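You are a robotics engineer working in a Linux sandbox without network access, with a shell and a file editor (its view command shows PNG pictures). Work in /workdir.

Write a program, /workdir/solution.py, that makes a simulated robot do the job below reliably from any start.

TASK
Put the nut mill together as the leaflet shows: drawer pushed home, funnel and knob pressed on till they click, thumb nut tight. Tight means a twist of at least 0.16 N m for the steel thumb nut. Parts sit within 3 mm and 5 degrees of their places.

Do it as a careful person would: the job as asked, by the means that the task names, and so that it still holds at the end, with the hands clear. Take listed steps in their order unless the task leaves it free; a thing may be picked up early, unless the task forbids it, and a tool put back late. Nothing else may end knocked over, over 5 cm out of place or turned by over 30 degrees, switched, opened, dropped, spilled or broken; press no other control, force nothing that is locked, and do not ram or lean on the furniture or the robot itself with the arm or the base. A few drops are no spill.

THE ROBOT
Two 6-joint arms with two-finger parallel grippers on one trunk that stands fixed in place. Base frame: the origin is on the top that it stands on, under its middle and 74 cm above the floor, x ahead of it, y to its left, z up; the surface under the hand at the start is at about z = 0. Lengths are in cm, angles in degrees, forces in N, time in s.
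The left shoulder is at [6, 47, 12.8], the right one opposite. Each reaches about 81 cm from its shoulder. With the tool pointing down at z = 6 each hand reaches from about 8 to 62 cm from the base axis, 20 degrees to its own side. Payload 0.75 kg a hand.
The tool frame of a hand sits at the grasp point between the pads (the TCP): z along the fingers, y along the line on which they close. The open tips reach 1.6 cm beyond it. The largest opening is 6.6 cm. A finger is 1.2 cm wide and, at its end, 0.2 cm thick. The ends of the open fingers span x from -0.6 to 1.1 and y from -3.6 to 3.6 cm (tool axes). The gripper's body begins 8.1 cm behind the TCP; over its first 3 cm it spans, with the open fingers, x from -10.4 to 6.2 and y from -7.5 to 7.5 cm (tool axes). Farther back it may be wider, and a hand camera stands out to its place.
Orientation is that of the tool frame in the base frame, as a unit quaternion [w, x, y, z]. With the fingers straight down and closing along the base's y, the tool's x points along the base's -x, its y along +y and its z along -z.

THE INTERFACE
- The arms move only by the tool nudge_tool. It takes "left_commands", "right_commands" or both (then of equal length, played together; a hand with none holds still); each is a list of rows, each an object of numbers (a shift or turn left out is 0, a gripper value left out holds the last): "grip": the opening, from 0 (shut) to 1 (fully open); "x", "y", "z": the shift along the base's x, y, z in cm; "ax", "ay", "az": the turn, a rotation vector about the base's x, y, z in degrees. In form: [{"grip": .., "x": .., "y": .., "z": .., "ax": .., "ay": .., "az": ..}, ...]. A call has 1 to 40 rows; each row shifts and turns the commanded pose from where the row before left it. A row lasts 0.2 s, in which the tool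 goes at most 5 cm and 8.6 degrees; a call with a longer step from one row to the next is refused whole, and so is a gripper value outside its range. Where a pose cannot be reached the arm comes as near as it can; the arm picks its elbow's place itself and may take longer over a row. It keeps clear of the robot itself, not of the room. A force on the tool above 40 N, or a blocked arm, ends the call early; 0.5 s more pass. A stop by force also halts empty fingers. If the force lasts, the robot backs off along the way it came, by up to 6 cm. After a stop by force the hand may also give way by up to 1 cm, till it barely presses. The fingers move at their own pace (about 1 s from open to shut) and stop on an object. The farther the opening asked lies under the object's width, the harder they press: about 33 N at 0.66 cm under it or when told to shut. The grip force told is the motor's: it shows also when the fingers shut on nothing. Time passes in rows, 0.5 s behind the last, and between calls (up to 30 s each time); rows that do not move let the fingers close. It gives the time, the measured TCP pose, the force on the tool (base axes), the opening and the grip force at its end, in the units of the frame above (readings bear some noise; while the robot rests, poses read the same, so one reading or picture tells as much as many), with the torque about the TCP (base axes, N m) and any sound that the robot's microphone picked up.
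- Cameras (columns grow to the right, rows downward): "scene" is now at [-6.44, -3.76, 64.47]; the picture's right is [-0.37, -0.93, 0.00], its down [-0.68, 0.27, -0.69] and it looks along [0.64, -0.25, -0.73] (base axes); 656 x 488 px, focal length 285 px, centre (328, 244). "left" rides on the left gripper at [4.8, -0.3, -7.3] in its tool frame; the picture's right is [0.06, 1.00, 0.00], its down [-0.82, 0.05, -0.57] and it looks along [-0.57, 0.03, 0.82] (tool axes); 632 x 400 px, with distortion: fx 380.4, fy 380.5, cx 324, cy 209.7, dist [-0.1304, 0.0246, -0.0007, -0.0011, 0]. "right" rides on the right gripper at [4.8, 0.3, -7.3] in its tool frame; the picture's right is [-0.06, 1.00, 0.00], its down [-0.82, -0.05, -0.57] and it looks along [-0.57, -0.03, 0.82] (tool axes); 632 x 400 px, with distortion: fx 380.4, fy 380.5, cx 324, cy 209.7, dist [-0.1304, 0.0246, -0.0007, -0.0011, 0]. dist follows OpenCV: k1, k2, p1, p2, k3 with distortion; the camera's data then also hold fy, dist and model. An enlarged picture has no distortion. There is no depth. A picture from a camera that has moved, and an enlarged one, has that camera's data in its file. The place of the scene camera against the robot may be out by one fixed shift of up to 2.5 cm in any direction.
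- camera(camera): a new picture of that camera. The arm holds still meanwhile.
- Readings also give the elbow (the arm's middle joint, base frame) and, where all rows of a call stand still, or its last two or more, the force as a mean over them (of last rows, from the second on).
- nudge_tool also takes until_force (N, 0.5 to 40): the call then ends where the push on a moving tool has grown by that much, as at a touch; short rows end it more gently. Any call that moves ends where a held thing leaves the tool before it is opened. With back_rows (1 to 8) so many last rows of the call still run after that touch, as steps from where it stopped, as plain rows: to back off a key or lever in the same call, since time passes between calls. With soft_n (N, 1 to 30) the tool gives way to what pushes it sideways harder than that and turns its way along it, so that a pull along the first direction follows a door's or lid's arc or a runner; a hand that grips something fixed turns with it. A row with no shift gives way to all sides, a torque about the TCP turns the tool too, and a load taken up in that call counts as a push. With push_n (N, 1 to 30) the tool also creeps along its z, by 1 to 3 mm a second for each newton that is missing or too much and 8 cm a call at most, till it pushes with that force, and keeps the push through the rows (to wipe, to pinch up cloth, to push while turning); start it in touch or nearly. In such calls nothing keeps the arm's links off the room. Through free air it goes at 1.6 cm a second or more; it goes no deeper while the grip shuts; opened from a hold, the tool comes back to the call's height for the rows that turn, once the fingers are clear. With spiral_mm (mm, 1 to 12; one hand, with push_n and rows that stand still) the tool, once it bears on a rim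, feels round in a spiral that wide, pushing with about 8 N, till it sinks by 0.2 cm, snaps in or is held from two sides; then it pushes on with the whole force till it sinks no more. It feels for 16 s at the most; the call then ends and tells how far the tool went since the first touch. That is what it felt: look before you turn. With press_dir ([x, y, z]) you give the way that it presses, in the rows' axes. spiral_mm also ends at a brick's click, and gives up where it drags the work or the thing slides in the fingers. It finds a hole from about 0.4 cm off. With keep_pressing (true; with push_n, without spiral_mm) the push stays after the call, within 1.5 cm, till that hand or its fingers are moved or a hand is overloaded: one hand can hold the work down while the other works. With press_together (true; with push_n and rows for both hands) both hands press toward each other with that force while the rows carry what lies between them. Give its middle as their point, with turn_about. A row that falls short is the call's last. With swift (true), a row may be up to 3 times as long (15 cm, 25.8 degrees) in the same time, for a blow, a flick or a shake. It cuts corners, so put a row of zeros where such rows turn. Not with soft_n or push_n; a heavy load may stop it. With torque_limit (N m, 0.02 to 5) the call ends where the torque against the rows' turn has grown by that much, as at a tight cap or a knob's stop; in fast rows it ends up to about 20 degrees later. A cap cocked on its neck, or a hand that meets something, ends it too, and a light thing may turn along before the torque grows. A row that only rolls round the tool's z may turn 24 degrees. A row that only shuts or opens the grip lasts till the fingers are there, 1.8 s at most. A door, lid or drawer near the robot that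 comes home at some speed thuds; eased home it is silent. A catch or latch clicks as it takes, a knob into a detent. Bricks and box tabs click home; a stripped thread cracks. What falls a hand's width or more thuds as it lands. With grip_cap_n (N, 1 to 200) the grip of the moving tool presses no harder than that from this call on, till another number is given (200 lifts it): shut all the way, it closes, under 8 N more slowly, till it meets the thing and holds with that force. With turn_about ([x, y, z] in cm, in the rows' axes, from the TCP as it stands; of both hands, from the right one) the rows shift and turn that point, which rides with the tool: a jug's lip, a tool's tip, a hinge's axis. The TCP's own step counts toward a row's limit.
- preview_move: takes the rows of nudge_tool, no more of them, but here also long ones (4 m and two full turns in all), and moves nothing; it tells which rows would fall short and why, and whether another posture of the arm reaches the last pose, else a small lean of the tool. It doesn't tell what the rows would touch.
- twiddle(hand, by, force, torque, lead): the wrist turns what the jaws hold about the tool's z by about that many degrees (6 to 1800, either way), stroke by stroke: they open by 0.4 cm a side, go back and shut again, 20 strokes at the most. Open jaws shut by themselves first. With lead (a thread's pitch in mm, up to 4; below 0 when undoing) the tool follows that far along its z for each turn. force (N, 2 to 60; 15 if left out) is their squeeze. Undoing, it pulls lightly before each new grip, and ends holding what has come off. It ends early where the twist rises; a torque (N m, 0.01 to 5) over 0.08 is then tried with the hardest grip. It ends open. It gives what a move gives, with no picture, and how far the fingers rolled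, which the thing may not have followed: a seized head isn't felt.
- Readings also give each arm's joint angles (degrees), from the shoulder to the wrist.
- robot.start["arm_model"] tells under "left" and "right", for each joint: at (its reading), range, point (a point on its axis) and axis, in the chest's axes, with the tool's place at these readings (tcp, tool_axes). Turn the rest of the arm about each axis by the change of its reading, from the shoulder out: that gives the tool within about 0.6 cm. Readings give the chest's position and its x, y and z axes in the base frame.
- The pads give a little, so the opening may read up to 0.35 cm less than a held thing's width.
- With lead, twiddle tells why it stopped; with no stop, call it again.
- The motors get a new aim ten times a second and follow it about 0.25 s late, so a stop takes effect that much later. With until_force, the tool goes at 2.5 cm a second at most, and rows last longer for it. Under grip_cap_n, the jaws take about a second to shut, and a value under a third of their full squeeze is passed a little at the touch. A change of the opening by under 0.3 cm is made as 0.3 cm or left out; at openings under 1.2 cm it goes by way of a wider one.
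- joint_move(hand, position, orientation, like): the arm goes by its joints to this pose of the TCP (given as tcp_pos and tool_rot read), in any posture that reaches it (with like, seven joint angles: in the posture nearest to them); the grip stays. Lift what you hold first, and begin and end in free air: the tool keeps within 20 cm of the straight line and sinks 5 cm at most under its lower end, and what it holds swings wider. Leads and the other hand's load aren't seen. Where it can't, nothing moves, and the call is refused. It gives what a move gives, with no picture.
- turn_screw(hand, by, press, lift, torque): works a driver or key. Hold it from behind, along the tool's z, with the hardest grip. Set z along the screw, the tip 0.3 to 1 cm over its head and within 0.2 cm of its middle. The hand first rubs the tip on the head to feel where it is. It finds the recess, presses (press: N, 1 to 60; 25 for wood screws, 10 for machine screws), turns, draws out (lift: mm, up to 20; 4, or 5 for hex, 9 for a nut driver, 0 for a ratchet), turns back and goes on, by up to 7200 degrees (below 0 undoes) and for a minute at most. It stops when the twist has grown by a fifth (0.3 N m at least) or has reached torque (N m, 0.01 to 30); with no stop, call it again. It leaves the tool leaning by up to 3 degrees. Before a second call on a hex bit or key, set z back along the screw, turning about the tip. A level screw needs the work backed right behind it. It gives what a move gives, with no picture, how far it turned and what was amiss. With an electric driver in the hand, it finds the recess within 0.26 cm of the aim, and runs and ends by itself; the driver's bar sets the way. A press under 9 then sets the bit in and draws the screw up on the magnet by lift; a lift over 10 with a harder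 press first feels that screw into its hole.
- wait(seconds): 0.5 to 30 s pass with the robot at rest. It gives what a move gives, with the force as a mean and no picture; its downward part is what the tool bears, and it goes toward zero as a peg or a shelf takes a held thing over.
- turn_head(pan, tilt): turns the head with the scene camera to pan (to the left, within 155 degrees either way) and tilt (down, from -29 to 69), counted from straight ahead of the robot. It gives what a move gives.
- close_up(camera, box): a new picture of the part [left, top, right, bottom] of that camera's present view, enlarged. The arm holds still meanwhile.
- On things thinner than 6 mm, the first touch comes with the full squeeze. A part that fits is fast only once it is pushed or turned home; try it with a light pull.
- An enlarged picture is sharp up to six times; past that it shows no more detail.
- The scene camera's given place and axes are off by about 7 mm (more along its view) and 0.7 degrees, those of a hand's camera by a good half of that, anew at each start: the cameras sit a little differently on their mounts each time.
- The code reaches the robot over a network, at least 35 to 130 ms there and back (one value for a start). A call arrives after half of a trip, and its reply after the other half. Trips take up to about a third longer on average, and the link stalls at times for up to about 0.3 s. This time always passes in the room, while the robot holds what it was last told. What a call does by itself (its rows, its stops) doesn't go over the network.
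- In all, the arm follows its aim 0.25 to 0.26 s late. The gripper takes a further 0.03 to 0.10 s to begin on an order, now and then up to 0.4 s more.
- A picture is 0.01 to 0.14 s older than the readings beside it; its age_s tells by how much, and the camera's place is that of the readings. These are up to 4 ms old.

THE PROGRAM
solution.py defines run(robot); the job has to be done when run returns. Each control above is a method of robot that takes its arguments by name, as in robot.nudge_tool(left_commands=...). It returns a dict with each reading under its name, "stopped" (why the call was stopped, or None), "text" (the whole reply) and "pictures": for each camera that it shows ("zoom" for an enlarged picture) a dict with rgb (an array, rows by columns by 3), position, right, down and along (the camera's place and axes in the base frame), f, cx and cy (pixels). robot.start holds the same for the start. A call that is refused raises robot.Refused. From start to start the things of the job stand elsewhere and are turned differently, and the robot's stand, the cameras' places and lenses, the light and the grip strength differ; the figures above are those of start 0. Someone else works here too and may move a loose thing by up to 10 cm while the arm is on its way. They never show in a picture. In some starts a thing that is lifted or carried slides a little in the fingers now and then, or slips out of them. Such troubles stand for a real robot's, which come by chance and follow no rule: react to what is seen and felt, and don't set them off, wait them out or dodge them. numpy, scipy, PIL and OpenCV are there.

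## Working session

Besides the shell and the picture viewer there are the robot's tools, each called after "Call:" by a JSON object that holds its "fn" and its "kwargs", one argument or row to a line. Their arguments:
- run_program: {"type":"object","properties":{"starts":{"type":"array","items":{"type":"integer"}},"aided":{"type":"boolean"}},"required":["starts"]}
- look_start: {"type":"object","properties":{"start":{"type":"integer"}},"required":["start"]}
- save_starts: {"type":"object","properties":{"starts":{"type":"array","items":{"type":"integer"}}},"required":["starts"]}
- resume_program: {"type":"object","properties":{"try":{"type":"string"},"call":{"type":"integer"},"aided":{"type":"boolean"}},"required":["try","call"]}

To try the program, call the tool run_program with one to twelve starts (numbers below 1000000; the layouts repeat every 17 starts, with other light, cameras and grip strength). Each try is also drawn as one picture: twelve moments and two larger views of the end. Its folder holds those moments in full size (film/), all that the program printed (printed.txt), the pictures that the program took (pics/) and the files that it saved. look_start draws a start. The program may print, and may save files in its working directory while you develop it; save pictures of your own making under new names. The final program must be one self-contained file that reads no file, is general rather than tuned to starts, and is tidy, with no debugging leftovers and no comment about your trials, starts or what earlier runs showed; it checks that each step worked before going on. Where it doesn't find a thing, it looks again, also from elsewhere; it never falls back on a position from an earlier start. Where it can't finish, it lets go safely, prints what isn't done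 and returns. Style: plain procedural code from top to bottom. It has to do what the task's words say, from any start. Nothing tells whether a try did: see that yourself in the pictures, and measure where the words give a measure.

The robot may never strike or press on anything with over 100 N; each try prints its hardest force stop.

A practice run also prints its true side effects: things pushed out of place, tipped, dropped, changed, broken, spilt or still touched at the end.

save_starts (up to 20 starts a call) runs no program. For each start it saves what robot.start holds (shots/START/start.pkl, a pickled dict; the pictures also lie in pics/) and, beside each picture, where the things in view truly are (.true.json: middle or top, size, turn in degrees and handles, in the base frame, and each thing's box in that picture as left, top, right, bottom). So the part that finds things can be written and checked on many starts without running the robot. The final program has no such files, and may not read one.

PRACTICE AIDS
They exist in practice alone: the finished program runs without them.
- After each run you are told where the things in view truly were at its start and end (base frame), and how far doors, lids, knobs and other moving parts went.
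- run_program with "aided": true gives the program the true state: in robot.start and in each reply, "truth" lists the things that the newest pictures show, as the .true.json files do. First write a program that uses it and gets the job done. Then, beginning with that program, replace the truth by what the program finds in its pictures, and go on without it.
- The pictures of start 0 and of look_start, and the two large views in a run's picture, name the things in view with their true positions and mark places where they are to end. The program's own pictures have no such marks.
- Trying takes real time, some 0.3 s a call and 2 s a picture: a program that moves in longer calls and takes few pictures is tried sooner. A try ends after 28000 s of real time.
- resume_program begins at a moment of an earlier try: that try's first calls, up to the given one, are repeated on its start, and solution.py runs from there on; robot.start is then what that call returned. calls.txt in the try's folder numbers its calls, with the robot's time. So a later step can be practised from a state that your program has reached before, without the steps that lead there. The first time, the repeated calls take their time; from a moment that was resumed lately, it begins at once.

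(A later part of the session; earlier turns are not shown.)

```bash
cd /workdir && cat src/a_head.py src/b_solid.py src/c_view.py
```

```text
"""Assemble the nut mill: drawer, bush, ring, cone, funnel, crank, washer, thumb nut, knob.

Lengths are in cm and poses are 4x4 matrices. Every part is described by a small
solid model whose edges are fitted to the pictures.
"""
import itertools
from collections import defaultdict
from types import SimpleNamespace

import cv2
import numpy as np
from scipy import ndimage
from scipy.optimize import least_squares
from scipy.spatial import KDTree
from scipy.spatial.transform import Rotation


# ---------------------------------------------------------------- geometry

def frame(at=(0, 0, 0), rot=None):
    pose = np.eye(4)
    pose[:3, 3] = at
    if rot is not None:
        pose[:3, :3] = rot
    return pose


def shift(x=0.0, y=0.0, z=0.0):
    return frame((x, y, z))


def turn(x=0.0, y=0.0, z=0.0):
    """The pose that turns by this rotation vector, in degrees."""
    return frame(rot=cv2.Rodrigues(np.radians([float(x), float(y), float(z)]))[0])


def motion(step):
    """Six numbers (shift, rotation vector in degrees) as a pose."""
    return shift(*step[:3]) @ turn(*step[3:])


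def numbers(pose):
    return np.r_[pose[:3, 3], Rotation.from_matrix(pose[:3, :3]).as_rotvec(degrees=True)]


def inverse(pose):
    return frame(-pose[:3, :3].T @ pose[:3, 3], pose[:3, :3].T)


def moved(pose, points):
    return np.asarray(points, float) @ pose[:3, :3].T + pose[:3, 3]


def unit(vectors):
    return vectors / (np.linalg.norm(vectors, axis=-1, keepdims=True) + 1e-12)


def dot(a, b):
    return np.einsum('...i,...i', a, b)


def wrap(angle, period=360.0):
    return (angle + period / 2) % period - period / 2


def turn_about(point, x=0.0, y=0.0, z=0.0):
    return shift(*point) @ turn(x, y, z) @ shift(*-point)


def heading(pose):
    return np.degrees(np.arctan2(pose[1, 0], pose[0, 0]))


def lean(pose):
    return np.degrees(np.arccos(np.clip(pose[2, 2], -1, 1)))


def pose_gap(one, other):
    """The distance between two poses, with ten degrees counted as a centimetre."""
    return np.linalg.norm(numbers(inverse(one) @ other) * [1, 1, 1, 0.1, 0.1, 0.1])


def standing(x, y, yaw=0.0, z=0.0):
    return shift(x, y, z) @ turn(z=yaw)


def leaning(roll, pitch=0.0):
    return turn(y=pitch) @ turn(x=roll)

# ---------------------------------------------------------------- solid models
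# An edge sample is a row: point, tangent, the normals of the two faces that meet
# there, the radius of the rounding, and its weights as an outline and as a crease.

def edge_rows(points, tangent, first, second, *rest):
    columns = [np.broadcast_to(part, points.shape) for part in (points, tangent, first, second)]
    return np.hstack(columns + [np.tile(rest, (len(points), 1))])


def box_edges(low, high, side, step, *rest):
    rows, axes = [], np.eye(3)
    for along in range(3):
        a, b = (along + 1) % 3, (along + 2) % 3
        count = max(2, round((high[along] - low[along]) / step))
        for sa, sb in itertools.product((-1, 1), repeat=2):
            points = np.zeros((count, 3))
            points[:, along] = np.linspace(low[along], high[along], count + 2)[1:-1]
            points[:, a] = high[a] if sa > 0 else low[a]
            points[:, b] = high[b] if sb > 0 else low[b]
            first = sa * axes[a] * (1 if a == 2 else side)
            second = sb * axes[b] * (1 if b == 2 else side)
            if side > 0 or along == 2 or (sa if a == 2 else sb) > 0:
                rows.append(edge_rows(points, axes[along], first, second, *rest))
    return np.vstack(rows)


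def make_solid(kind, extent, place=None, **fields):
    """A piece of a shape, with a ball round the points that span it."""
    middle = (extent.min(0) + extent.max(0)) / 2
    return SimpleNamespace(kind=kind, middle=middle, radius=np.linalg.norm(extent - middle, axis=1).max() + 0.2,
                           place=np.eye(4) if place is None else place, **fields)


def block(x, y, z, step=0.3, rounding=0.0, outline=1.0, crease=0.0, pocket=None, inner=1.0):
    """A box, with an optional box-shaped pocket that is open upward."""
    low, high = np.array([x, y, z], float).T
    rows = box_edges(low, high, 1, step, rounding, outline, crease)
    if pocket is not None:
        pocket = np.array(pocket, float).T
        rows = np.vstack([rows, box_edges(*pocket, -1, step, rounding, inner * outline, inner * crease)])
    return make_solid('block', np.array([low, high]), low=low, high=high, pocket=pocket, rows=rows)


def lathe(profile, step=0.15, place=None, outline=1.0, crease=1.0, sides=1.0, slot=0.0):
    """A turned solid. The profile (radius, height) runs up the outside and down the inside."""
    profile = np.array(profile, float)
    run = np.roll(profile, -1, 0) - profile
    normals = unit(np.c_[run[:, 1], -run[:, 0]])
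    rows = []
    for (radius, z), before, after in zip(profile, np.roll(normals, 1, 0), normals):
        if radius > 0:
            angles = np.linspace(0, 2 * np.pi, 4 * round(radius * 1.6 / step + 1), endpoint=False)
            out = np.c_[np.cos(angles), np.sin(angles), 0 * angles]
            first, second = (out * n[0] + [0, 0, n[1]] for n in (before, after))
            sharp = crease * (before @ after < 0.8 and before[0] * after[1] > before[1] * after[0])
            rows.append(edge_rows(out * radius + [0, 0, z], np.cross([0, 0, 1], out),
                                  first, second, 0.0, outline, sharp))
    rows = np.vstack(rows)
    return make_solid('lathe', rows[:, :3], place, profile=profile, run=run, normals=normals, step=step, sides=sides,
                      slot=slot, rows=rows[np.abs(rows[:, 0]) >= slot])


def wire(points, weight=1.0):
    """An edge that is drawn through these points and hides nothing."""
    points = np.asarray(points, float)
    rows = edge_rows(points, unit(np.gradient(points, axis=0)), 0.0, 0.0, 0.0, weight, weight)
    return make_solid('wire', points, rows=rows)


def circle(radius, z, step=0.05, weight=1.0):
    angles = np.arange(0, 2 * np.pi, step / radius)
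    return wire(np.c_[radius * np.cos(angles), radius * np.sin(angles), z + 0 * angles], weight)


def screen(*corners):
    """A triangle that hides what lies behind it and has no edges of its own."""
    return make_solid('screen', np.array(corners), corners=np.array(corners))


def placed(shape, pose):
    return [SimpleNamespace(**{**vars(solid), 'place': pose @ solid.place}) for solid in shape]


def side_lines(solid, eye):
    """Where the sight lines graze the flanks of a turned solid."""
    rows = []
    for (radius, z), run, normal in zip(solid.profile, solid.run, solid.normals):
        if normal[0] > 0.05:
            cosine = (radius - normal[1] * (eye[2] - z) / normal[0]) / (np.hypot(*eye[:2]) + 1e-9)
            share = np.linspace(0, 1, round(np.hypot(*run) / solid.step) + 3)[1:-1, None]
            for side in (-1, 1):
                angle = np.arctan2(eye[1], eye[0]) + side * np.arccos(np.clip(cosine, -1, 1))
                out, up = np.array([np.cos(angle), np.sin(angle), 0]), np.array([0, 0, 1.0])
                along, face = out * run[0] + up * run[1], out * normal[0] + up * normal[1]
                weight = solid.sides * (abs(cosine) < 0.98 and abs(radius * out[0]) >= solid.slot)
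                rows.append(edge_rows(out * radius + up * z + share * along, unit(along),
                                      face, face, 0.0, weight, weight))
    return rows


def slab_span(low, high, origin, ray):
    ray = np.where(np.abs(ray) < 1e-9, 1e-9, ray)
    one, two = (low - origin) / ray, (high - origin) / ray
    return np.maximum(np.minimum(one, two).max(1), 0), np.minimum(np.maximum(one, two).min(1), 1)


def blocks_sight(solid, points, eye):
    """Which of the points the solid hides from the eye (both in its shape's frame)."""
    back = inverse(solid.place)
    origin = moved(back, points)
    ray = moved(back, eye) - origin
    if solid.kind == 'screen':
        corner, (one, two) = solid.corners[0], solid.corners[1:] - solid.corners[0]
        basis = np.linalg.inv([one, two, np.cross(one, two)])
        origin, ray = (origin - corner) @ basis, ray @ basis
        t = -origin[:, 2] / (ray[:, 2] + 1e-12)
        u, v = (origin[:, :2] + t[:, None] * ray[:, :2]).T
        return (t > 0) & (t < 1) & (u >= 0) & (v >= 0) & (u + v <= 1)
    if solid.kind == 'block':
        enter, leave = slab_span(solid.low, solid.high, origin, ray)
        hit = enter < leave
        if solid.pocket is not None:
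            first, last = slab_span(solid.pocket[0] - 1e-3, solid.pocket[1] + 1e-3, origin, ray)
            hit &= (first > enter) | (last < leave)
        return hit
    hit = np.zeros(len(origin), bool)
    for (radius, z), (wider, higher) in zip(solid.profile, solid.run):
        if radius == 0 and wider == 0:
            continue
        higher = higher if abs(higher) > 1e-3 else 1e-3
        r0, r1 = radius + wider / higher * (origin[:, 2] - z), wider / higher * ray[:, 2]
        a = dot(ray[:, :2], ray[:, :2]) - r1 * r1
        b = dot(origin[:, :2], ray[:, :2]) - r0 * r1
        square = b * b - a * (dot(origin[:, :2], origin[:, :2]) - r0 * r0)
        for sign in (-1, 1):
            t = (-b + sign * np.sqrt(np.maximum(square, 0))) / (a + 1e-12)
            share = (origin[:, 2] + t * ray[:, 2] - z) / higher
            hit |= ((square > 0) & (t > 0) & (t < 1) & (share >= 0) & (share <= 1)
                    & (np.abs(origin[:, 0] + t * ray[:, 0]) >= solid.slot))
    return hit


def hidden(things, points, eye):
    """Which points lie behind one of the things, given as (shape, pose)."""
    mask = np.zeros(len(points), bool)
    for shape, pose in things:
        back = inverse(pose)
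        local, local_eye = moved(back, points), moved(back, eye)
        sights = unit(local - local_eye)
        for solid in shape:
            to_middle = moved(solid.place, solid.middle) - local_eye
            along = sights @ to_middle
            near = (along * along > to_middle @ to_middle - solid.radius ** 2) & (along > -solid.radius)
            if solid.kind != 'wire' and near.any():
                mask[near] |= blocks_sight(solid, local[near], local_eye)
    return mask


def all_edges(shape, eye):
    """Points, tangents, weights and probes (just off the surface) of a shape's edges."""
    found = []
    for solid in shape:
        local = moved(inverse(solid.place), eye)
        rows = np.vstack([solid.rows] + (side_lines(solid, local) if solid.kind == 'lathe' else []))
        point, tangent, first, second = (rows[:, i:i + 3] for i in (0, 3, 6, 9))
        rounding, outline, crease = rows[:, 12:].T
        sight, between = local - point, unit(first + second)
        faces = (dot(first, sight) > -1e-6).astype(int) + (dot(second, sight) > -1e-6)
        across = unit(np.cross(tangent, sight))
        across *= np.sign(dot(across, between))[:, None]
        outward = np.where(faces[:, None] == 1, across, between)
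        seen = point + rounding[:, None] * (outward - between / (dot(between, first)[:, None] + 1e-9))
        found.append((moved(solid.place, seen), tangent @ solid.place[:3, :3].T,
                      outline * (faces == 1) + crease * (faces == 2),
                      moved(solid.place, point + 0.02 * (between + unit(sight)))))
    return [np.concatenate(column) for column in zip(*found)]


def surface_points(shape, spacing=0.45):
    """A thin cloud of points on a shape, for keeping the hands off it."""
    clouds = []
    for solid in shape:
        rows = [solid.rows]
        if solid.kind == 'lathe':
            for angle in range(0, 180, 10):
                rows += side_lines(solid, 1e3 * turn(z=angle)[:3, 0])
        clouds.append(moved(solid.place, np.vstack(rows)[:, :3]))
    cloud = np.vstack(clouds)
    cloud = cloud[np.argsort(-cloud[:, 2])]
    return cloud[np.unique(np.round(cloud / spacing), axis=0, return_index=True)[1]]

# ---------------------------------------------------------------- pictures

def make_view(picture):
    rotation = Rotation.from_matrix(np.c_[picture['right'], picture['down'], picture['along']])
    rgb = np.asarray(picture['rgb'], np.float32)
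    return SimpleNamespace(
        rgb=rgb, soft=cv2.GaussianBlur(rgb, (0, 0), 1.0), size=np.array(rgb.shape[1::-1]),
        pose=frame(picture['position'], rotation.as_matrix()), blockers=[],
        free=np.ones(rgb.shape[:2], np.float32),
        focal=np.array([picture['f'], picture.get('fy', picture['f'])]),
        centre=np.array([picture['cx'], picture['cy']]) - 0.5, dist=picture.get('dist'))


def pixels(view, points, camera=None):
    local = moved(inverse(view.pose if camera is None else camera), points)
    flat = np.clip(local[..., :2] / np.maximum(local[..., 2:], 1e-3), -1.6, 1.6)
    if view.dist is not None:
        k1, k2, p1, p2, k3 = view.dist
        x, y = flat[..., 0], flat[..., 1]
        r2 = x * x + y * y
        gain = 1 + r2 * (k1 + r2 * (k2 + r2 * k3))
        flat = np.stack([x * gain + 2 * p1 * x * y + p2 * (r2 + 2 * x * x),
                         y * gain + p1 * (r2 + 2 * y * y) + 2 * p2 * x * y], -1)
    return flat * view.focal + view.centre


def in_picture(view, spots, margin=4):
    return np.all((spots > margin) & (spots < view.size - 1 - margin), axis=-1)


def colours(image, spots):
    """The image's values at these spots, interpolated."""
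    grid = np.asarray(spots, np.float32).reshape(len(spots), -1, 2)
    values = cv2.remap(image, grid, None, cv2.INTER_LINEAR, borderMode=cv2.BORDER_REPLICATE)
    return values.reshape(spots.shape[:-1] + image.shape[2:])


def visible_edges(view, shape, pose, gap=3.0):
    """The edge samples of a shape that this view should show, some pixels apart."""
    eye = view.pose[:3, 3]
    point, tangent, weight, probe = all_edges(shape, moved(inverse(pose), eye))
    spots = pixels(view, moved(pose, point))
    index = np.flatnonzero((weight > 0) & in_picture(view, spots))
    index = index[~hidden([(shape, pose)] + view.blockers, moved(pose, probe[index]), eye)]
    index = index[np.unique(np.round(spots[index] / gap) @ [1, 10000], return_index=True)[1]]
    along = unit(pixels(view, moved(pose, point[index] + 0.01 * tangent[index])) - spots[index])
    return SimpleNamespace(view=view, index=index, point=point[index], weight=weight[index],
                           spots=spots[index], normal=along[:, ::-1] * [1, -1])


def find_edges(edges, reach):
    """Along each sample's normal: the offsets and clearness of the three best colour steps."""
    offsets = np.arange(-reach - 2, reach + 3.0)
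    along = edges.normal[:, ::-1] * [1, -1]
    line = edges.spots[:, None] + offsets[:, None] * edges.normal[:, None]
    strip = sum(colours(edges.view.soft, line + side * along[:, None]) for side in (-2, 0, 2)) / 3
    step = np.linalg.norm(strip[:, 2:] - strip[:, :-2], axis=2)
    before, peak, after = step[:, :-2], step[:, 1:-1], step[:, 2:]
    clear = peak / (peak + 6 + 0.08 * strip[:, 2:-2].mean(2))
    clear *= (peak > before) & (peak >= after) & (peak > 0.25 * peak.max(1, keepdims=True))
    clear = np.clip((clear - 0.2) / 0.6, 0, 1)
    where = offsets[2:-2] + 0.5 * (before - after) / np.minimum(before - 2 * peak + after, -1e-6)
    best = np.argsort(-clear, axis=1)[:, :3]
    edges.offsets, edges.clear = np.take_along_axis(where, best, 1), np.take_along_axis(clear, best, 1)


def misfit(edges, spots, spread):
    """For each sample, the distance to the likeliest colour step and the trust in it."""
    miss = dot(spots - edges.spots, edges.normal)[:, None] - edges.offsets
    trust = edges.clear / (1 + (miss / spread) ** 2) ** 2
    pick = np.arange(len(miss)), trust.argmax(1)
    return miss[pick], trust[pick]


def fit_shape(views, shape, pose, slack, reaches=(10, 5, 3), about=None, first=None):
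    """Refine an expected pose on the edges in the views, beginning at the pose `first`.

    slack is the doubt along and about the axes of the frame `about` (else the shape's own).
    The result's support is the share of the shape's edges that the pictures bear out. Its score
    also weighs how clearly they show, and its merit how many they are.
    """
    slack, free, probe = np.asarray(slack, float), np.flatnonzero(slack), 1e-3
    about = pose if about is None else about
    local = inverse(about) @ pose
    result = SimpleNamespace(pose=pose if first is None else first, support=0.0, score=0.0, merit=0.0, count=0)
    state = numbers(inverse(about) @ result.pose @ inverse(local))
    prior = np.diag(slack[free] ** -2.0)
    for reach in reaches:
        sets = [visible_edges(view, shape, result.pose) for view in views]
        sets = [edges for edges in sets if len(edges.point) > 5]
        if not sets:
            break
        for edges in sets:
            find_edges(edges, reach)
        weight = np.concatenate([edges.weight for edges in sets])
        normal = np.concatenate([edges.normal for edges in sets])
        for spread in np.geomspace(reach / 2, max(reach / 5, 0.8), 4):
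            poses = [about @ motion(state + nudge) @ local for nudge in [0, *(probe * np.eye(6)[free])]]
            spots = [[pixels(edges.view, moved(each, edges.point)) for edges in sets] for each in poses]
            miss, trust = np.hstack([misfit(edges, at, spread) for edges, at in zip(sets, spots[0])])
            slope = np.stack([dot(np.vstack(at) - np.vstack(spots[0]), normal) / probe for at in spots[1:]], 1)
            pull = slope.T * trust * weight / (4 * spread ** 2)
            result.know = pull @ slope + prior
            state[free] -= np.linalg.solve(result.know, pull @ miss + prior @ state[free])
        result.pose, result.count = about @ motion(state) @ local, len(weight)
        result.support = np.sum(weight * (np.abs(miss) < 1.5) * (trust > 0.02)) / weight.sum()
        trust = np.concatenate([misfit(edges, at, 1.5)[1] for edges, at in zip(sets, spots[0])])
        result.score, result.merit = weight @ trust / weight.sum(), weight @ (trust - 0.2)
    return result


def best_fit(fits, by='support'):
    nothing = SimpleNamespace(pose=None, support=0.0, score=0.0, merit=0.0, count=0)
    return max(fits, key=lambda fit: getattr(fit, by), default=nothing)


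def edge_field(view, shrink):
    """Per pixel of a reduced picture, the direction of the colour step as a doubled angle."""
    small = cv2.resize(view.rgb, None, fx=1 / shrink, fy=1 / shrink, interpolation=cv2.INTER_AREA)
    small = cv2.GaussianBlur(small, (0, 0), 0.8)
    gx, gy = (cv2.Sobel(small, cv2.CV_32F, *order, scale=0.25) for order in ((1, 0), (0, 1)))
    field = np.dstack([dot(gx, gx) - dot(gy, gy), 2 * dot(gx, gy)])
    power = dot(gx, gx) + dot(gy, gy)
    field /= (power + (6 + 0.1 * small.mean(2)) ** 2)[..., None]
    field *= cv2.resize(view.free, field.shape[1::-1])[..., None]
    return cv2.GaussianBlur(field, (0, 0), 1.0)


def slide_search(view, shape, poses, radius, shrink=2, keep=3):
    """Slide each pose's outline over the picture: the best (score, pose, pixel shift) found."""
    reach = int(radius / shrink) + 1
    field = np.pad(edge_field(view, shrink), ((reach, reach), (reach, reach), (0, 0)))
    found = []
    for pose in poses:
        edges = visible_edges(view, shape, pose, gap=2.0 * shrink)
        score = np.zeros((2 * reach + 1, 2 * reach + 1), np.float32)
        nx, ny = edges.normal.T
        cells = np.round((edges.spots + 0.5) / shrink - 0.5).astype(int)
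        for (x, y), a, b in zip(cells, edges.weight * (nx * nx - ny * ny), edges.weight * 2 * nx * ny):
            window = field[y:y + 2 * reach + 1, x:x + 2 * reach + 1]
            score += float(a) * window[..., 0] + float(b) * window[..., 1]
        score /= edges.weight.sum() + 5
        rows, columns = np.nonzero(score >= cv2.dilate(score, np.ones((5, 5))))
        for i in np.argsort(-score[rows, columns])[:keep]:
            found.append((score[rows[i], columns[i]], pose, shrink * np.array([columns[i] - reach, rows[i] - reach])))
    return sorted(found, key=lambda item: -item[0])[:keep]
```

```bash
cd /workdir && cat src/d_parts.py
```

```text
# ---------------------------------------------------------------- the mill and its parts
# The mill's frame lies on the table under the shaft, with x toward the mill's back.

SHAFT_TOP = 18.5
SHAFT = [lathe([(0, 7.47), (0.4, 7.47), (0.4, 18.28), (0.29, SHAFT_TOP), (0, SHAFT_TOP)], step=0.06)]
COLLAR = [lathe([(3.295, 7.47), (3.295, 9.43), (2.91, 9.43), (2.91, 7.47)], step=0.1, slot=0.7, crease=0.3)]
MILL = [block((-14.8, 6.98), (-7.5, 7.5), (0, 1.36), rounding=0.27),
        block((-5.81, 5.81), (-6.01, 6.01), (6.02, 7.47), rounding=0.18,
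              pocket=((-2, 2), (-2, 2), (6.3, 7.47)), inner=0),
        block((-5.45, 5.49), (4.64, 5.59), (1.36, 6.02), rounding=0.1),
        block((-5.45, 5.49), (-5.59, -4.64), (1.36, 6.02), rounding=0.1),
        block((4.7, 5.49), (-4.64, 4.64), (1.36, 6.02), outline=0)] + COLLAR + SHAFT
MILL_POINTS = surface_points(MILL)
FOOT_FACE = [block((-14.4, 6.6), (-7.1, 7.1), (1.3, 1.36))]
LEDGES = np.array([[(-10.2, 0, 1.36), (4.8, 7.5, 0)], [(0, 0, 7.47), (5.8, 6.0, 0)]])  # middle and half size

SHAPES = {
    'drawer': [block((-0.73, 0), (-5.4, 5.4), (0, 4.5), step=0.15, rounding=0.15, crease=0.3),
               block((0, 10.11), (-4.48, 4.48), (0, 4.32), step=0.15, rounding=0.1, crease=0.3,
                     pocket=((0.575, 9.6), (-3.97, 3.97), (0.5, 4.32))),
               lathe([(0, 0.73), (0.52, 0.73), (0.52, 1.85), (0.97, 1.85), (0.97, 2.74), (0.87, 2.84), (0, 2.84)],
                     step=0.08, place=shift(z=2.5) @ turn(y=-90))],
    'bush': [lathe([(0.457, 0), (0.755, 0), (0.805, 0.05), (0.805, 0.95), (0.755, 1), (0.457, 1)], step=0.04)],
    'ring': [lathe([(1.89, 0), (2.82, 0), (2.82, 3), (2.44, 3)], step=0.08),
             block((2.7, 3.26), (-0.42, 0.42), (0.38, 2.01), step=0.08, crease=1),
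             block((-3.26, -2.7), (-0.42, 0.42), (0.38, 2.01), step=0.08, crease=1)],
    'cone': [lathe([(0, 0), (1.73, 0), (1.11, 2.83), (1.11, 7.24), (0, 7.24)], step=0.08, sides=0.5),
             block((-0.69, 0.69), (-0.69, 0.69), (7.24, 8.66), step=0.06, rounding=0.06, crease=0.5),
             circle(0.47, 8.66), circle(0.47, 0)],
    'funnel': [lathe([(3.5, 0), (3.82, 0), (3.82, 3.4), (5.82, 6.43), (5.55, 6.43), (3.45, 3.35),
                      (2.37, 3.35), (2.37, 3.1), (3.5, 3.1)], step=0.12)],
    'crank': [block((-1.48, 1.48), (-1.48, 1.48), (0, 1.39), step=0.08, rounding=0.06, crease=0.5,
                    pocket=((-0.77, 0.77), (-0.77, 0.77), (0, 1.39))),
              block((1.48, 9.6), (-0.88, 0.88), (0.2, 0.99), step=0.1, rounding=0.08, crease=0.3),
              lathe([(0, 0.99), (0.38, 0.99), (0.38, 2.09), (0.28, 2.24), (0, 2.24)], step=0.05, place=shift(8.53))],
    'washer': [lathe([(0.453, 0), (1.25, 0), (1.3, 0.05), (1.3, 0.75), (1.25, 0.8), (0.453, 0.8)], step=0.04)],
    'nut': [lathe([(0.433, 0), (0.88, 0), (0.88, 0.5), (1.475, 0.5), (1.475, 1.6), (0.433, 1.6)], step=0.04)],
    'knob': [lathe([(0, 0), (0.88, 0), (0.88, 0.85), (1.25, 1.5), (1.35, 2.13), (1.25, 2.73), (0.85, 3.1), (0, 3.1)],
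                   step=0.05, crease=0)]}
POINTS = {name: surface_points(shape) for name, shape in SHAPES.items()}

# Per part, in the leaflet's order: its place on the mill and the turn after which it looks the same
# (0 if it is round). Then three heights above its place: where it clears the shaft or pin, where
# it enters its close fit, and below which it is surely in that fit.
PIN = shift(8.53, 0, 0.99)
DROOP = shift(1.1) @ turn(y=4) @ shift(-1.1)
SEATS = {'drawer': shift(-5.53, 0, 1.36), 'bush': shift(z=6.7), 'ring': standing(0, 0, 90, 7.47),
         'cone': shift(z=7.7), 'funnel': shift(z=7.47), 'crank': standing(0, 0, -90, 14.94),
         'washer': shift(z=16.36), 'nut': shift(z=17.2), 'knob': standing(0, 0, -90, 14.94) @ DROOP @ PIN}
PERIOD = {'drawer': 360, 'bush': 0, 'ring': 180, 'cone': 90, 'funnel': 0, 'crank': 360,
          'washer': 0, 'nut': 0, 'knob': 0}
ENTRY = {name: SHAFT_TOP - seat[2, 3] for name, seat in SEATS.items()} | {'drawer': 0.0, 'knob': 1.25}
GATE = ENTRY | {'ring': 1.96, 'funnel': 1.96, 'crank': 1.42}
ENTERED = {'bush': 10.5, 'ring': 0.6, 'cone': 8.0, 'funnel': 0.9, 'crank': 0.6, 'washer': 1.3, 'nut': 1.05, 'knob': 0.6}

# The attitudes in which a part lies still once it has tipped over, and a roll from which it falls back on its base.
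UPRIGHT, UPSIDE_DOWN = leaning(0), leaning(180)
TIPPED = {'drawer': [leaning(90, 5.2), leaning(-90, 5.2)], 'bush': [leaning(90)],
          'ring': [leaning(90) @ turn(z=45), UPSIDE_DOWN], 'cone': [leaning(95) @ turn(z=45)],
          'funnel': [leaning(72.7)], 'crank': [leaning(90, 4.2), leaning(-90, 4.2), leaning(180, -4.9)],
          'washer': [leaning(90)], 'nut': [leaning(90), UPSIDE_DOWN], 'knob': [leaning(76), leaning(126), UPSIDE_DOWN]}
SELF_RIGHTING = {'drawer': 45, 'bush': 25, 'ring': 15, 'cone': 0, 'funnel': 0, 'crank': 50,
                 'washer': 30, 'nut': 20, 'knob': 6}
FALLS_ON_ITS_SIDE, ON_END = leaning(100), leaning(0, 73)


def is_tipped(pose):
    return lean(pose) > 55


def is_upside_down(pose):
    return bool(lean(pose) > 135)


def period(name, pose):
    """The turn about the vertical after which a part in this pose looks the same (0 if it is round)."""
    return PERIOD[name] if abs(pose[2, 2]) > 0.75 else 360


def underside(name, pose):
    return min(moved(pose @ solid.place, solid.rows[:, :3])[:, 2].min() for solid in SHAPES[name])


def on_floor(name, pose, floor=0.0):
    return shift(z=floor - underside(name, pose)) @ pose


def middle_of(name, pose):
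    return moved(pose, POINTS[name].mean(0))


def resting(name, attitude):
    """The pose of a part that leans so on the table, with its middle over the origin."""
    cloud = moved(attitude, POINTS[name])
    return shift(*-(cloud.min(0) + cloud.max(0))[:2] / 2) @ on_floor(name, attitude)


def settled(name, pose):
    """The pose in which a part comes to rest on the table when it is let go like this."""
    on_end = name == 'crank' and abs(pose[2, 0]) > 0.5
    leans = [lean(each) for each in TIPPED[name]] if is_tipped(pose) and not on_end else [0]
    fall = min(leans, key=lambda each: abs(each - lean(pose))) - lean(pose)
    cloud, axis = moved(pose, POINTS[name]), unit(np.cross((0, 0, 1), pose[:3, 2]))
    return on_floor(name, turn_about(cloud[cloud[:, 2].argmin()], *fall * axis) @ pose)


# ---------------------------------------------------------------- the gripper and its grasps

FULL_OPENING = 6.6
TIP = 1.45
PAD_MIDDLE = 0.28
PADS = shift(PAD_MIDDLE, 0, TIP - 0.5)
MARGINS = (0.6, 0.15, -0.3)


def finger_edges(width):
    """The straight outlines that the fingers show to their own camera."""
    lines = [((0.59, 0, 1.37), (-0.06, 0, 1.37), 12), ((-0.16, 0.005, 1.24), (-2.06, 0.537, -3.95), 60),
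             ((0.9, 0.205, 1.27), (1.45, 1.484, -1.55), 50)]
    return [wire((np.linspace(a, b, count) + [0, width / 2, 0]) * [1, side, 1])
            for a, b, count in lines for side in (-1, 1)]


def finger_screens(width):
    """What the fingers hide from their own camera."""
    near, outer, far = (0.78, -0.03, 1.48), (0.98, 0.2, 1.48), (-0.3, -0.03, 1.48)
    notch, bump, root = (2.2, 0.42, -4.35), (2.8, 0.48, -4.95), (2.6, 0.5, -6.8)
    heel, flank, beside = (-3.0, 0.7, -6.8), (2.1, 2.9, -4.35), (2.8, 5, -4.95)
    corners = [(near, far, heel), (near, heel, notch), (notch, heel, root), (notch, root, bump),
               (near, outer, flank), (near, flank, notch), (bump, beside, root), (beside, (2.6, 5, -6.8), root)]
    return [screen(*(np.add(each, [0, width / 2, 0]) * [1, side, 1])) for each in corners for side in (-1, 1)]


def hand_hulls(width, margin):
    """Tapered boxes that enclose the hand, its body with a margin: x0, x1, y0, y1, z at the back and at the front."""
    half = width / 2
    body = [[(-3.2, 3.2, -7.6, 7.6, -13), (-3.2, 3.2, -7.6, 7.6, -8.1)],
            [(-10.5, -3, -2, 2, -14.5), (-10.5, -3, -2, 2, -8.1)],
            [(2, 9.4, -2.6, 2.6, -15), (2, 7.2, -2.2, 2.2, -6.2)],
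            [(-3.9, 3.9, -3.9, 3.9, -24), (-3.9, 3.9, -3.9, 3.9, -12)]]
    hulls = list(body + margin * np.array([-1, 1, -1, 1, 0]))
    for (back, front) in [((-1.8, 1.6, 0.45, 2.3, -3.2), (-0.25, 0.9, 0, 0.2, 1.55)),
                          ((-2.8, 3.0, 0.6, 4.1, -8.1), (-1.8, 2.6, 0.45, 2.4, -3.2))]:
        hulls.append([(x0, x1, half + y0, half + y1, z) for x0, x1, y0, y1, z in (back, front)])
        hulls.append([(x0, x1, -half - y1, -half - y0, z) for x0, x1, y0, y1, z in (back, front)])
    return np.array(hulls, float)


def pinch(point, width, depth, yaw, tilt=0.0, roll=0.0, cant=0.0, spare=1.6, pad=PAD_MIDDLE, cost=0.0, approach=2.0):
    """A grasp: the tool's pose in the part's frame, with the tips `depth` past the point.

    The fingers come on canted against the faces that they take, and these square up as they close.
    """
    pose, closed = (turn(z=yaw) @ shift(*point) @ turn(x=angle) @ turn(y=180 + tilt) @ shift(-pad, 0, depth - TIP)
                    for angle in (roll + cant, roll))
    return SimpleNamespace(pose=pose, closed=closed, width=width, opening=min(width + spare, FULL_OPENING),
                           cost=cost + abs(tilt) / 15 + abs(cant) / 5, approach=approach + depth - 0.5)


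def flipped(grasp):
    """The same hold with the hand turned half way round."""
    half_turn = shift(PAD_MIDDLE) @ turn(z=180) @ shift(-PAD_MIDDLE)
    return SimpleNamespace(**{**vars(grasp), 'pose': grasp.pose @ half_turn, 'closed': grasp.closed @ half_turn})


# Where the round parts are taken across: the height, their width there and how far the tips go past it.
WAISTS = {'bush': (0.6, 1.61, 0.35), 'ring': (2.5, 5.64, 0.35), 'cone': (6.0, 2.22, 0.8), 'washer': (0.55, 2.6, 0.33),
          'nut': (1.0, 2.94, 0.7), 'knob': (2.13, 2.7, 0.6)}


def grasps(name, fitting):
    """The holds in which a part can be fitted, or the wider choice for just carrying it."""
    round_about = range(0, 360, 15)
    tilts = (0,) if fitting else (0, -15, 15, -30, 30, -45, 45)
    if name == 'drawer':
        holds = [pinch((side, -0.08, 3.4), 1.3, 1.0, -90, tilt) for side in (-2.3, 2.3) for tilt in tilts]
        if not fitting:
            holds += [pinch((5, side, 3.4), 0.5, 1.0, 0, tilt, cost=1) for side in (-4.22, 4.22) for tilt in tilts]
            holds += [pinch((0, 9.85, 3.4), 0.5, 1.0, -90, tilt, cost=2) for tilt in tilts]
        return holds + [flipped(hold) for hold in holds]
    if name == 'funnel':
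        holds = [pinch((0, 5.15, 5.62), 0.25, 0.9, yaw, tilt, roll=-34) for yaw in round_about for tilt in tilts]
        return holds + [flipped(hold) for hold in holds]
    if name == 'crank':
        holds = [pinch((0, 0, 0.8), 2.96, 0.55 - abs(tilt) / 150, 0, tilt) for tilt in tilts]
        if not fitting:
            holds += [pinch((along, 0, 0.65), 1.76, 0.4 - abs(tilt) / 150 - abs(cant) / 75, 0, tilt, cant=cant,
                            spare=1.1, cost=abs(along - 3.4) / 3)
                      for along in (3.4, 6.2) for tilt in tilts[:5] for cant in (0, -8, 8, -16, 16)]
        return holds + [flipped(hold) for hold in holds]
    height, width, depth = WAISTS[name]
    if name == 'cone':
        return [pinch((0, 0, height), width, depth, yaw, tilt, approach=4.0)
                for yaw in round_about for tilt in {*tilts, -15, 15}]
    pad = 0.0 if fitting and name == 'nut' else PAD_MIDDLE
    return [pinch((0, 0, height), width, depth - abs(tilt) / 150, yaw, tilt, pad=pad)
            for yaw in round_about for tilt in tilts]


def carrying_grasps(name, pose):
    """The holds for moving a part; one that has tipped over is taken so that it can be swung up."""
    if not is_tipped(pose) or name == 'funnel':
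        return grasps(name, False)
    if name in WAISTS:
        return tipped_round_grasps(name, pose)
    if is_upside_down(pose):
        holds = [pinch((0, 0, 0.7), 2.96, 0.2, 0, -145)]
        holds += [pinch((4, 0, 0.6), 1.76, 0.5, 0, tilt, spare=1.1) for tilt in (-165, 180, 165)]
    else:
        up = np.sign(pose[2, 1])
        edge, height, width, depth = (0, 0.6, 0.8, 0.1) if name == 'crank' else (4.2 * up, 2.16, 4.32, 0.8)
        holds = [pinch((along, edge, height), width, depth, 0, tilt, roll=-90 * up, cost=along - 3.4)
                 for along in (3.4, 4.8) for tilt in (0, -15, 15)]
    return holds + [flipped(hold) for hold in holds]


def tipped_round_grasps(name, pose):
    """The holds by a round part's sides, best aslant; one that lies along something is taken by its ends."""
    (height, width, depth), length = WAISTS[name], POINTS[name][:, 2].max()
    if is_upside_down(pose):
        height, best = height - (1.0 if name == 'ring' else 0.4), lean(pose) - 40
    else:
        height, best = height * (0.8 if name in ('ring', 'cone') else 1.0), lean(pose) - 33
    holds = [pinch((0, 0, height), width, depth, yaw, tilt, cost=abs(abs(tilt) - best) / 8 - abs(tilt) / 15)
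             for yaw in range(0, 360, 15) for tilt in range(-175, 180, 10)]
    holds = [hold for hold in holds if abs((pose @ hold.pose)[2, 1]) < 0.14]
    if length < FULL_OPENING:
        ends = [pinch((0, min(0, 1.2 - width / 2), length / 2), length, 0.35, yaw, roll=90, cost=6)
                for yaw in range(0, 360, 15)]
        holds += ends + [flipped(hold) for hold in ends]
    return [hold for hold in holds if (pose @ hold.pose)[2, 2] < -0.6]
```

```bash
cd /workdir && cat src/e_arm.py
```

```text
# ---------------------------------------------------------------- the arms
# Angles are waist, shoulder, elbow, forearm roll, wrist pitch and wrist roll. The motors' readings
# are off by arm.offsets, which is measured on the mill; all poses here are the true ones.

UPPER_ARM, ELBOW_OFFSET, FOREARM, HAND = 30.0, 5.955, 30.0, 19.97
JOINT_LOW = np.array([-120, -98, 31, -100, 15, -166])
JOINT_HIGH = np.array([120, 66, 172, 100, 121, 166])
JOINT_PLAY = np.array([0.14, 0.4, 0.18, 0.1, 0.12, 0.1])
REST = np.array([0.0, -18, 88, 0, 108, 0])
HAND_LIMIT, ELBOW_LIMIT = 59.8, 52.0
WELL_BENT = 42.0  # an elbow that is nearly straight may snap through and lock
ROBOT = [lathe([(0, 0), (6.5, 0), (6.5, 1), (4, 3), (0, 3)], step=1.5),
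         lathe([(0, 0), (2.5, 0), (2.5, 40), (0, 40)], step=1.5, place=turn(y=-13))] + [
    solid for y in (-47, 47) for solid in (
        lathe([(0, 0), (10.8, 0), (10.8, 2), (0, 2)], step=1.5, place=shift(6, y)),
        lathe([(0, 2), (7.5, 2), (7.5, 9), (5.5, 15), (0, 15)], step=1.5, place=shift(6, y)),
        block((-15, 0), (y - 6, y + 6), (0, 7), step=1.5))]
ROBOT_POINTS = surface_points(ROBOT, 1.5)


class Trouble(Exception):
    """A step did not go as it should."""


class Surprise(Trouble):
    """A closer look calls for a new plan; nothing has been touched."""


MISHAPS = (Trouble, ValueError, LookupError)  # a picture that shows too little can also make a computation fail


def pose_of(reply, hand):
    w, x, y, z = reply[hand + '_tool_rot']
    return frame(reply[hand + '_tcp_pos'], Rotation.from_quat([x, y, z, w]).as_matrix())


def make_arm(job, hand):
    start = job.robot.start
    lens = make_view(start['pictures'][hand])
    mount = inverse(pose_of(start, hand)) @ lens.pose
    return SimpleNamespace(job=job, hand=hand, lens=lens, base=np.eye(4),
                           shoulder=np.array([6, 47 if hand == 'left' else -47, 12.82]),
                           offsets=np.zeros(6), lead=np.zeros(6), given_mount=mount, mount=mount,
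                           sightings=[], finger_fit=None, finger_score=0.0, held=None, grip=None, grasp=None,
                           taken_from=None, fitting=False, failed=[])


def other_arm(arm):
    return arm.job.left if arm is arm.job.right else arm.job.right


def links(arm, angles):
    """The frames of the forearm (at the elbow) and of the tool, by the motors' reckoning."""
    waist, shoulder, elbow, twist, pitch, roll = angles
    forearm = shift(*arm.shoulder) @ turn(z=waist) @ turn(y=shoulder) @ shift(ELBOW_OFFSET, 0, UPPER_ARM) @ turn(y=elbow)
    return forearm, forearm @ shift(z=FOREARM) @ turn(z=twist) @ turn(y=pitch) @ turn(z=roll) @ shift(z=HAND)


def link_angles(arm, pose, slack=0.01):
    """The joint angles for a tool pose; toward one that is too far the arm is stretched but for some slack."""
    x, y, z = pose[:3, 3] - HAND * pose[:3, 2] - arm.shoulder
    out, upper = np.hypot(x, y), np.hypot(UPPER_ARM, ELBOW_OFFSET)
    span = np.clip(np.hypot(out, z), 2.0, upper + FOREARM - slack)
    rise = np.arctan2(out, z) - np.arccos((upper ** 2 + span ** 2 - FOREARM ** 2) / (2 * upper * span))
    bend = np.pi - np.arccos((upper ** 2 + FOREARM ** 2 - span ** 2) / (2 * upper * FOREARM))
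    waist, crook = np.degrees(np.arctan2(y, x)), np.arctan2(ELBOW_OFFSET, UPPER_ARM)
    wrist = (turn(z=waist) @ turn(y=np.degrees(rise + bend)))[:3, :3].T @ pose[:3, :3]
    return np.r_[waist, np.degrees([rise - crook, bend + crook, np.arctan2(wrist[1, 2], wrist[0, 2]),
                                    np.arccos(np.clip(wrist[2, 2], -1, 1)), np.arctan2(wrist[2, 1], -wrist[2, 0])])]


def angles_for(arm, pose):
    return link_angles(arm, inverse(arm.base) @ pose, 0.75) - arm.offsets


def pose_at(arm, angles):
    return arm.base @ links(arm, angles + arm.offsets)[1]


def angles_now(arm):
    return link_angles(arm, pose_of(arm.job.reply, arm.hand))


def tool(arm):
    return pose_at(arm, angles_now(arm))


def opening(arm):
    return arm.job.reply[arm.hand + '_gripper_width']


def overreach(arm, angles):
    """How far a joint is beyond its range, or the elbow too far out to the side."""
    return max(0.0, *(JOINT_LOW - angles), *(angles - JOINT_HIGH), abs(links(arm, angles)[0][1, 3]) - ELBOW_LIMIT)


def borne(angles):
    """The aims at which the soft joints bear the arm's weight at these angles."""
    upper, fore, hand = np.sin(np.radians([angles[1] + 11, angles[1:3].sum(), angles[[1, 2, 4]].sum()]))
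    return angles - [0, 1.23 * upper + 0.34 * fore, 0.58 * fore + 0.09 * hand, 0, 0.15 * hand, 0]


def play_rows(arm, path, may_stop=False, **options):
    """Move on from where the arm is through these joint angles, one row each.

    A joint only follows once its aim leads it by its play, so the aim jumps where a joint turns round.
    """
    lead, last = arm.lead, angles_now(arm)
    aims = [borne(last) + lead]
    for angles in path:
        moving = np.abs(angles - last) > 0.04
        lead, last = np.where(moving, np.sign(angles - last) * JOINT_PLAY, lead), np.where(moving, angles, last)
        aims.append(borne(angles) + lead)
    poses = [links(arm, angles)[1] for angles in aims + aims[-1:]]
    rows = [dict(zip(('x', 'y', 'z', 'ax', 'ay', 'az'),
                     map(float, np.r_[new[:3, 3] - old[:3, 3], numbers(new @ inverse(old))[3:]])))
            for old, new in zip(poses, poses[1:])]
    for first in range(0, len(rows), 40):
        call(arm.job, 'nudge_tool', **{arm.hand + '_commands': rows[first:first + 40]}, **options)
        if arm.job.reply['stopped']:
            arm.lead = np.zeros(6)
            if 'left the tool' in arm.job.reply['stopped']:
                arm.held = None
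            elif may_stop:
                return False
            raise Trouble(f"the {arm.hand} arm was stopped: {arm.job.reply['stopped']}")
    arm.lead = np.clip(lead + path[-1] - angles_now(arm), -JOINT_PLAY, JOINT_PLAY)
    return True


def call(job, control, **arguments):
    """Use a control and keep its readings, and whether it was heard to click."""
    try:
        reply = getattr(job.robot, control)(**arguments)
    except job.robot.Refused as refusal:
        raise Trouble(f'{control} was refused: {refusal}') from None
    job.reply = {**job.reply, **reply}
    heard = ' '.join(line for line in reply['text'].splitlines() if line.startswith('heard'))
    job.clicks += 'click' in heard or 'snap' in heard
    return reply


def set_opening(arm, width, **options):
    call(arm.job, 'nudge_tool', **{arm.hand + '_commands': [{'grip': float(np.clip(width / FULL_OPENING, 0, 1))}]},
         **options)


def between(start, goal, share):
    """The pose part of the way along the straight line."""
    rotation = turn(*share * numbers(goal @ inverse(start))[3:])[:3, :3] @ start[:3, :3]
    return frame(start[:3, 3] + share * (goal[:3, 3] - start[:3, 3]), rotation)


def glide(arm, goal, step=1.5, **options):
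    """Go along the straight line to a pose, `step` a row."""
    start = tool(arm)
    count = 1 + int(max(np.linalg.norm(goal[:3, 3] - start[:3, 3]) / step,
                        np.linalg.norm(numbers(goal @ inverse(start))[3:]) / 5))
    path = [angles_for(arm, between(start, goal, (i + 1) / count)) for i in range(count)]
    return play_rows(arm, path, **options)


def settle(arm, goal, point=(0, 0, TIP), aside=0.05, height=0.2, tries=16):
    """Work against the joints' friction till this point of the tool is where the goal has it."""
    aim = moved(tool(arm), point)
    for left in range(tries, -1, -1):
        now, angles = tool(arm), angles_now(arm)
        miss = moved(goal, point) - moved(now, point)
        sideways, turned = np.hypot(*miss[:2]), np.linalg.norm(numbers(goal @ inverse(now))[3:])
        if abs(miss[2]) < height and turned < 1.0 and sideways < max(aside, 0.2):
            if sideways < aside:
                return True
            wrist = moved(now, (0, 0, -HAND))
            lever = moved(now, point) - wrist
            swing = turn_about(wrist, *np.degrees(np.cross(lever, miss * [1, 1, 0]) / dot(lever, lever)))
            step = angles_for(arm, swing @ now) - angles
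        else:
            step = angles_for(arm, goal) - angles
        if not left or np.linalg.norm(aim - moved(now, point)) > 1.3:
            break
        angles += np.clip(step, -2, 2)
        aim += moved(pose_at(arm, angles), point) - moved(now, point)
        play_rows(arm, [angles])
    return False


def force(arm):
    return np.array(arm.job.reply[arm.hand + '_wrist_force'])


def advance(arm, goal, way, step, loose=0.0, ease=0.6):
    """Step along `way` to a pose, within `loose` of the line; False where something holds the tool back.

    The joints are soft, so how far the tool falls behind is a measure of its push: some 15 N a centimetre.
    Of that push the share `ease` is taken off again at a stop.
    """
    behind = 0.0
    for _ in range(80):
        now = tool(arm)
        left = (goal - now)[:3, 3] @ way
        if left < 0.08:
            return True
        on_line, stride = shift(*-left * way) @ goal, min(step, left + 0.05)
        share = max(0.0, 1 - loose / (pose_gap(now, on_line) + 1e-6))
        glide(arm, shift(*stride * way) @ between(now, on_line, share), 0.5)
        behind = max(0.0, behind + stride - (tool(arm) - now)[:3, 3] @ way)
        push = -force(arm) @ way
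        if behind + 0.05 * push > 0.85 and (push > 8 or behind > 1.4):
            break
    glide(arm, shift(*-ease * behind * way) @ tool(arm))
    return False


# ---------------------------------------------------------------- keeping clear of things

FOREARM_HULL = np.array([[(-3.5, 3.5, -4, 4, 0), (-3.5, 3.5, -4, 4, FOREARM)]], float)


def obstacles(job, without=None):
    clouds = [moved(pose, POINTS[name])
              for name, pose in job.place.items() if name != without]
    return np.vstack(clouds + [moved(job.mill, MILL_POINTS), job.clutter])


def hull_distance(hulls, points):
    """The least distance from the points to the hulls; below zero if one lies inside."""
    if not len(points):
        return np.inf
    back, front = hulls[:, :1], hulls[:, 1:]
    share = np.clip((points[:, 2] - back[..., 4]) / (front[..., 4] - back[..., 4]), 0, 1)
    x0, x1, y0, y1 = np.moveaxis(back[..., :4] + share[..., None] * (front - back)[..., :4], -1, 0)
    x, y, z = points.T
    gaps = np.stack([np.maximum(x0 - x, x - x1), np.maximum(y0 - y, y - y1),
                     np.maximum(back[..., 4] - z, z - front[..., 4])])
    return np.min(np.linalg.norm(np.maximum(gaps, 0), axis=0) + np.minimum(gaps.max(0), 0))


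def loaded_hulls(arm):
    """The hand's hulls as it is now, with boxes round the pieces of what it holds."""
    hulls = list(hand_hulls(opening(arm), arm.job.margin))
    if arm.held is not None:
        cloud = moved(arm.grip, POINTS[arm.held])
        cells = np.floor((cloud - cloud.min(0)) / 4) @ [1, 10, 100]
        for piece in (cloud[cells == cell] for cell in np.unique(cells)):
            (x0, y0, z0), (x1, y1, z1) = piece.min(0) - 0.1, piece.max(0) + 0.1
            hulls.append([(x0, x1, y0, y1, z0), (x0, x1, y0, y1, z1)])
    return np.array(hulls)


def clearance(arm, angles, hulls, points, low=False, leeway=0.0):
    """How far hand and forearm keep from the points, the room's sides and, unless working low, the table."""
    if overreach(arm, angles) > leeway:
        return -np.inf
    forearm, pose = (arm.base @ each for each in links(arm, angles + arm.offsets))
    corners = moved(pose, hulls[..., [[0, 2, 4], [0, 3, 4], [1, 2, 4], [1, 3, 4]]].reshape(-1, 3))
    if low and corners[:, 2].min() < -0.05:
        return -np.inf
    local = moved(inverse(pose), points)
    near = (np.abs(local[:, :2]).max(1) < 16) & (local[:, 2] < hulls[..., 4].max() + 4)
    high = points[:, 2] > min(forearm[2, 3], pose[2, 3] - HAND * pose[2, 2]) - 8
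    return min(4.0, 4.0 if low else corners[:, 2].min(), HAND_LIMIT - np.abs(corners[:, 1]).max(),
               hull_distance(hulls, local[near]), hull_distance(FOREARM_HULL, moved(inverse(forearm), points[high])))


def raised(arm, angles, height):
    """Joint angles that take the tool up to this height, as nearly as the arm can."""
    pose = pose_at(arm, angles)
    pose = shift(z=max(0.0, height - pose[2, 3])) @ pose
    inward = unit((arm.shoulder - pose[:3, 3]) * [1, 1, 0])
    for _ in range(30):
        higher = angles_for(arm, pose)
        if higher[2] < WELL_BENT:
            pose = shift(*inward) @ pose
        elif abs(links(arm, higher)[0][1, 3]) > ELBOW_LIMIT - 0.3:
            pose = shift(*-inward) @ pose
        else:
            break
    higher[5] = angles[5] + wrap(higher[5] - angles[5])
    return np.clip(higher, JOINT_LOW, JOINT_HIGH)


def joint_line(arm, start, goal, step=3.0, swing=6.2):
    """Rows from one set of joint angles to another, slow at both ends."""
    poses = [links(arm, each)[1] for each in np.linspace(start, goal, 9)]
    pace = max(max(np.linalg.norm(b[:3, 3] - a[:3, 3]) / step, np.linalg.norm(numbers(inverse(a) @ b)[3:]) / swing)
               for a, b in zip(poses, poses[1:]))
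    steps = np.r_[0.4, np.ones(int(8 * pace)), 0.6, 0.25]
    return list(start + np.outer(np.cumsum(steps) / steps.sum(), goal - start))


def path_is_clear(arm, path, hulls, points, margin):
    """Whether the rows keep a margin from things, or near their ends as much as those do."""
    ends = [angles_now(arm), path[-1]]
    leeway = overreach(arm, ends[0]) + 0.3
    rooms = [max(clearance(arm, end, hulls, points, leeway=leeway), -1.0) - 0.3 for end in ends]
    for angles in path:
        away = [pose_gap(pose_at(arm, end), pose_at(arm, angles)) for end in ends]
        need = min(margin, *(room + 0.2 * max(0.0, gone - 4) for room, gone in zip(rooms, away)))
        if away[0] > 2 and clearance(arm, angles, hulls, points, leeway=leeway) < need:
            return False
    return True


def clear_path(arm, goal):
    """A clear path to these joint angles, direct if it can be, else over the top of things; or None."""
    start, hulls, points = angles_now(arm), loaded_hulls(arm), obstacles(arm.job)
    routes = [[]]
    for height in (12, 18, 24, 29, 34):
        up, down = raised(arm, start, height), raised(arm, goal, height)
        routes += [[up], [down], [up, down]]
    routes += [[up, np.r_[up[0], REST[1:]], np.r_[down[0], REST[1:]], down]]
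    for margin, step in ((3.0, 3.0), (1.2, 1.5), (0.2, 1.0)):
        for route in routes:
            stops = [start, *route, goal]
            path = [row for a, b in zip(stops, stops[1:]) if np.abs(b - a).max() > 0.01
                    for row in joint_line(arm, a, b, step)] + [goal]
            if path_is_clear(arm, path, hulls, points, margin):
                return path
    return None


def plan_path(arm, goal):
    path = clear_path(arm, goal)
    if path is None:
        raise Trouble(f'the {arm.hand} arm has no clear way')
    return path


def travel(arm, goal, **options):
    """Go by a clear path to a pose."""
    play_rows(arm, plan_path(arm, angles_for(arm, goal)), **options)


def stand_back(arm):
    """Take the arm to its own side, out of the scene camera's sight."""
    hulls, points = loaded_hulls(arm), obstacles(arm.job)
    inward = -np.sign(arm.shoulder[1])
    rests = [REST + (inward * waist, 0, 0, 0, 0, roll) for waist in (0, 12) for roll in (0, 90, -90)]
    rest = max(rests, key=lambda angles: clearance(arm, angles, hulls, points))
    if np.abs(angles_now(arm) - rest)[:5].max() > 3:
        play_rows(arm, plan_path(arm, rest))
```

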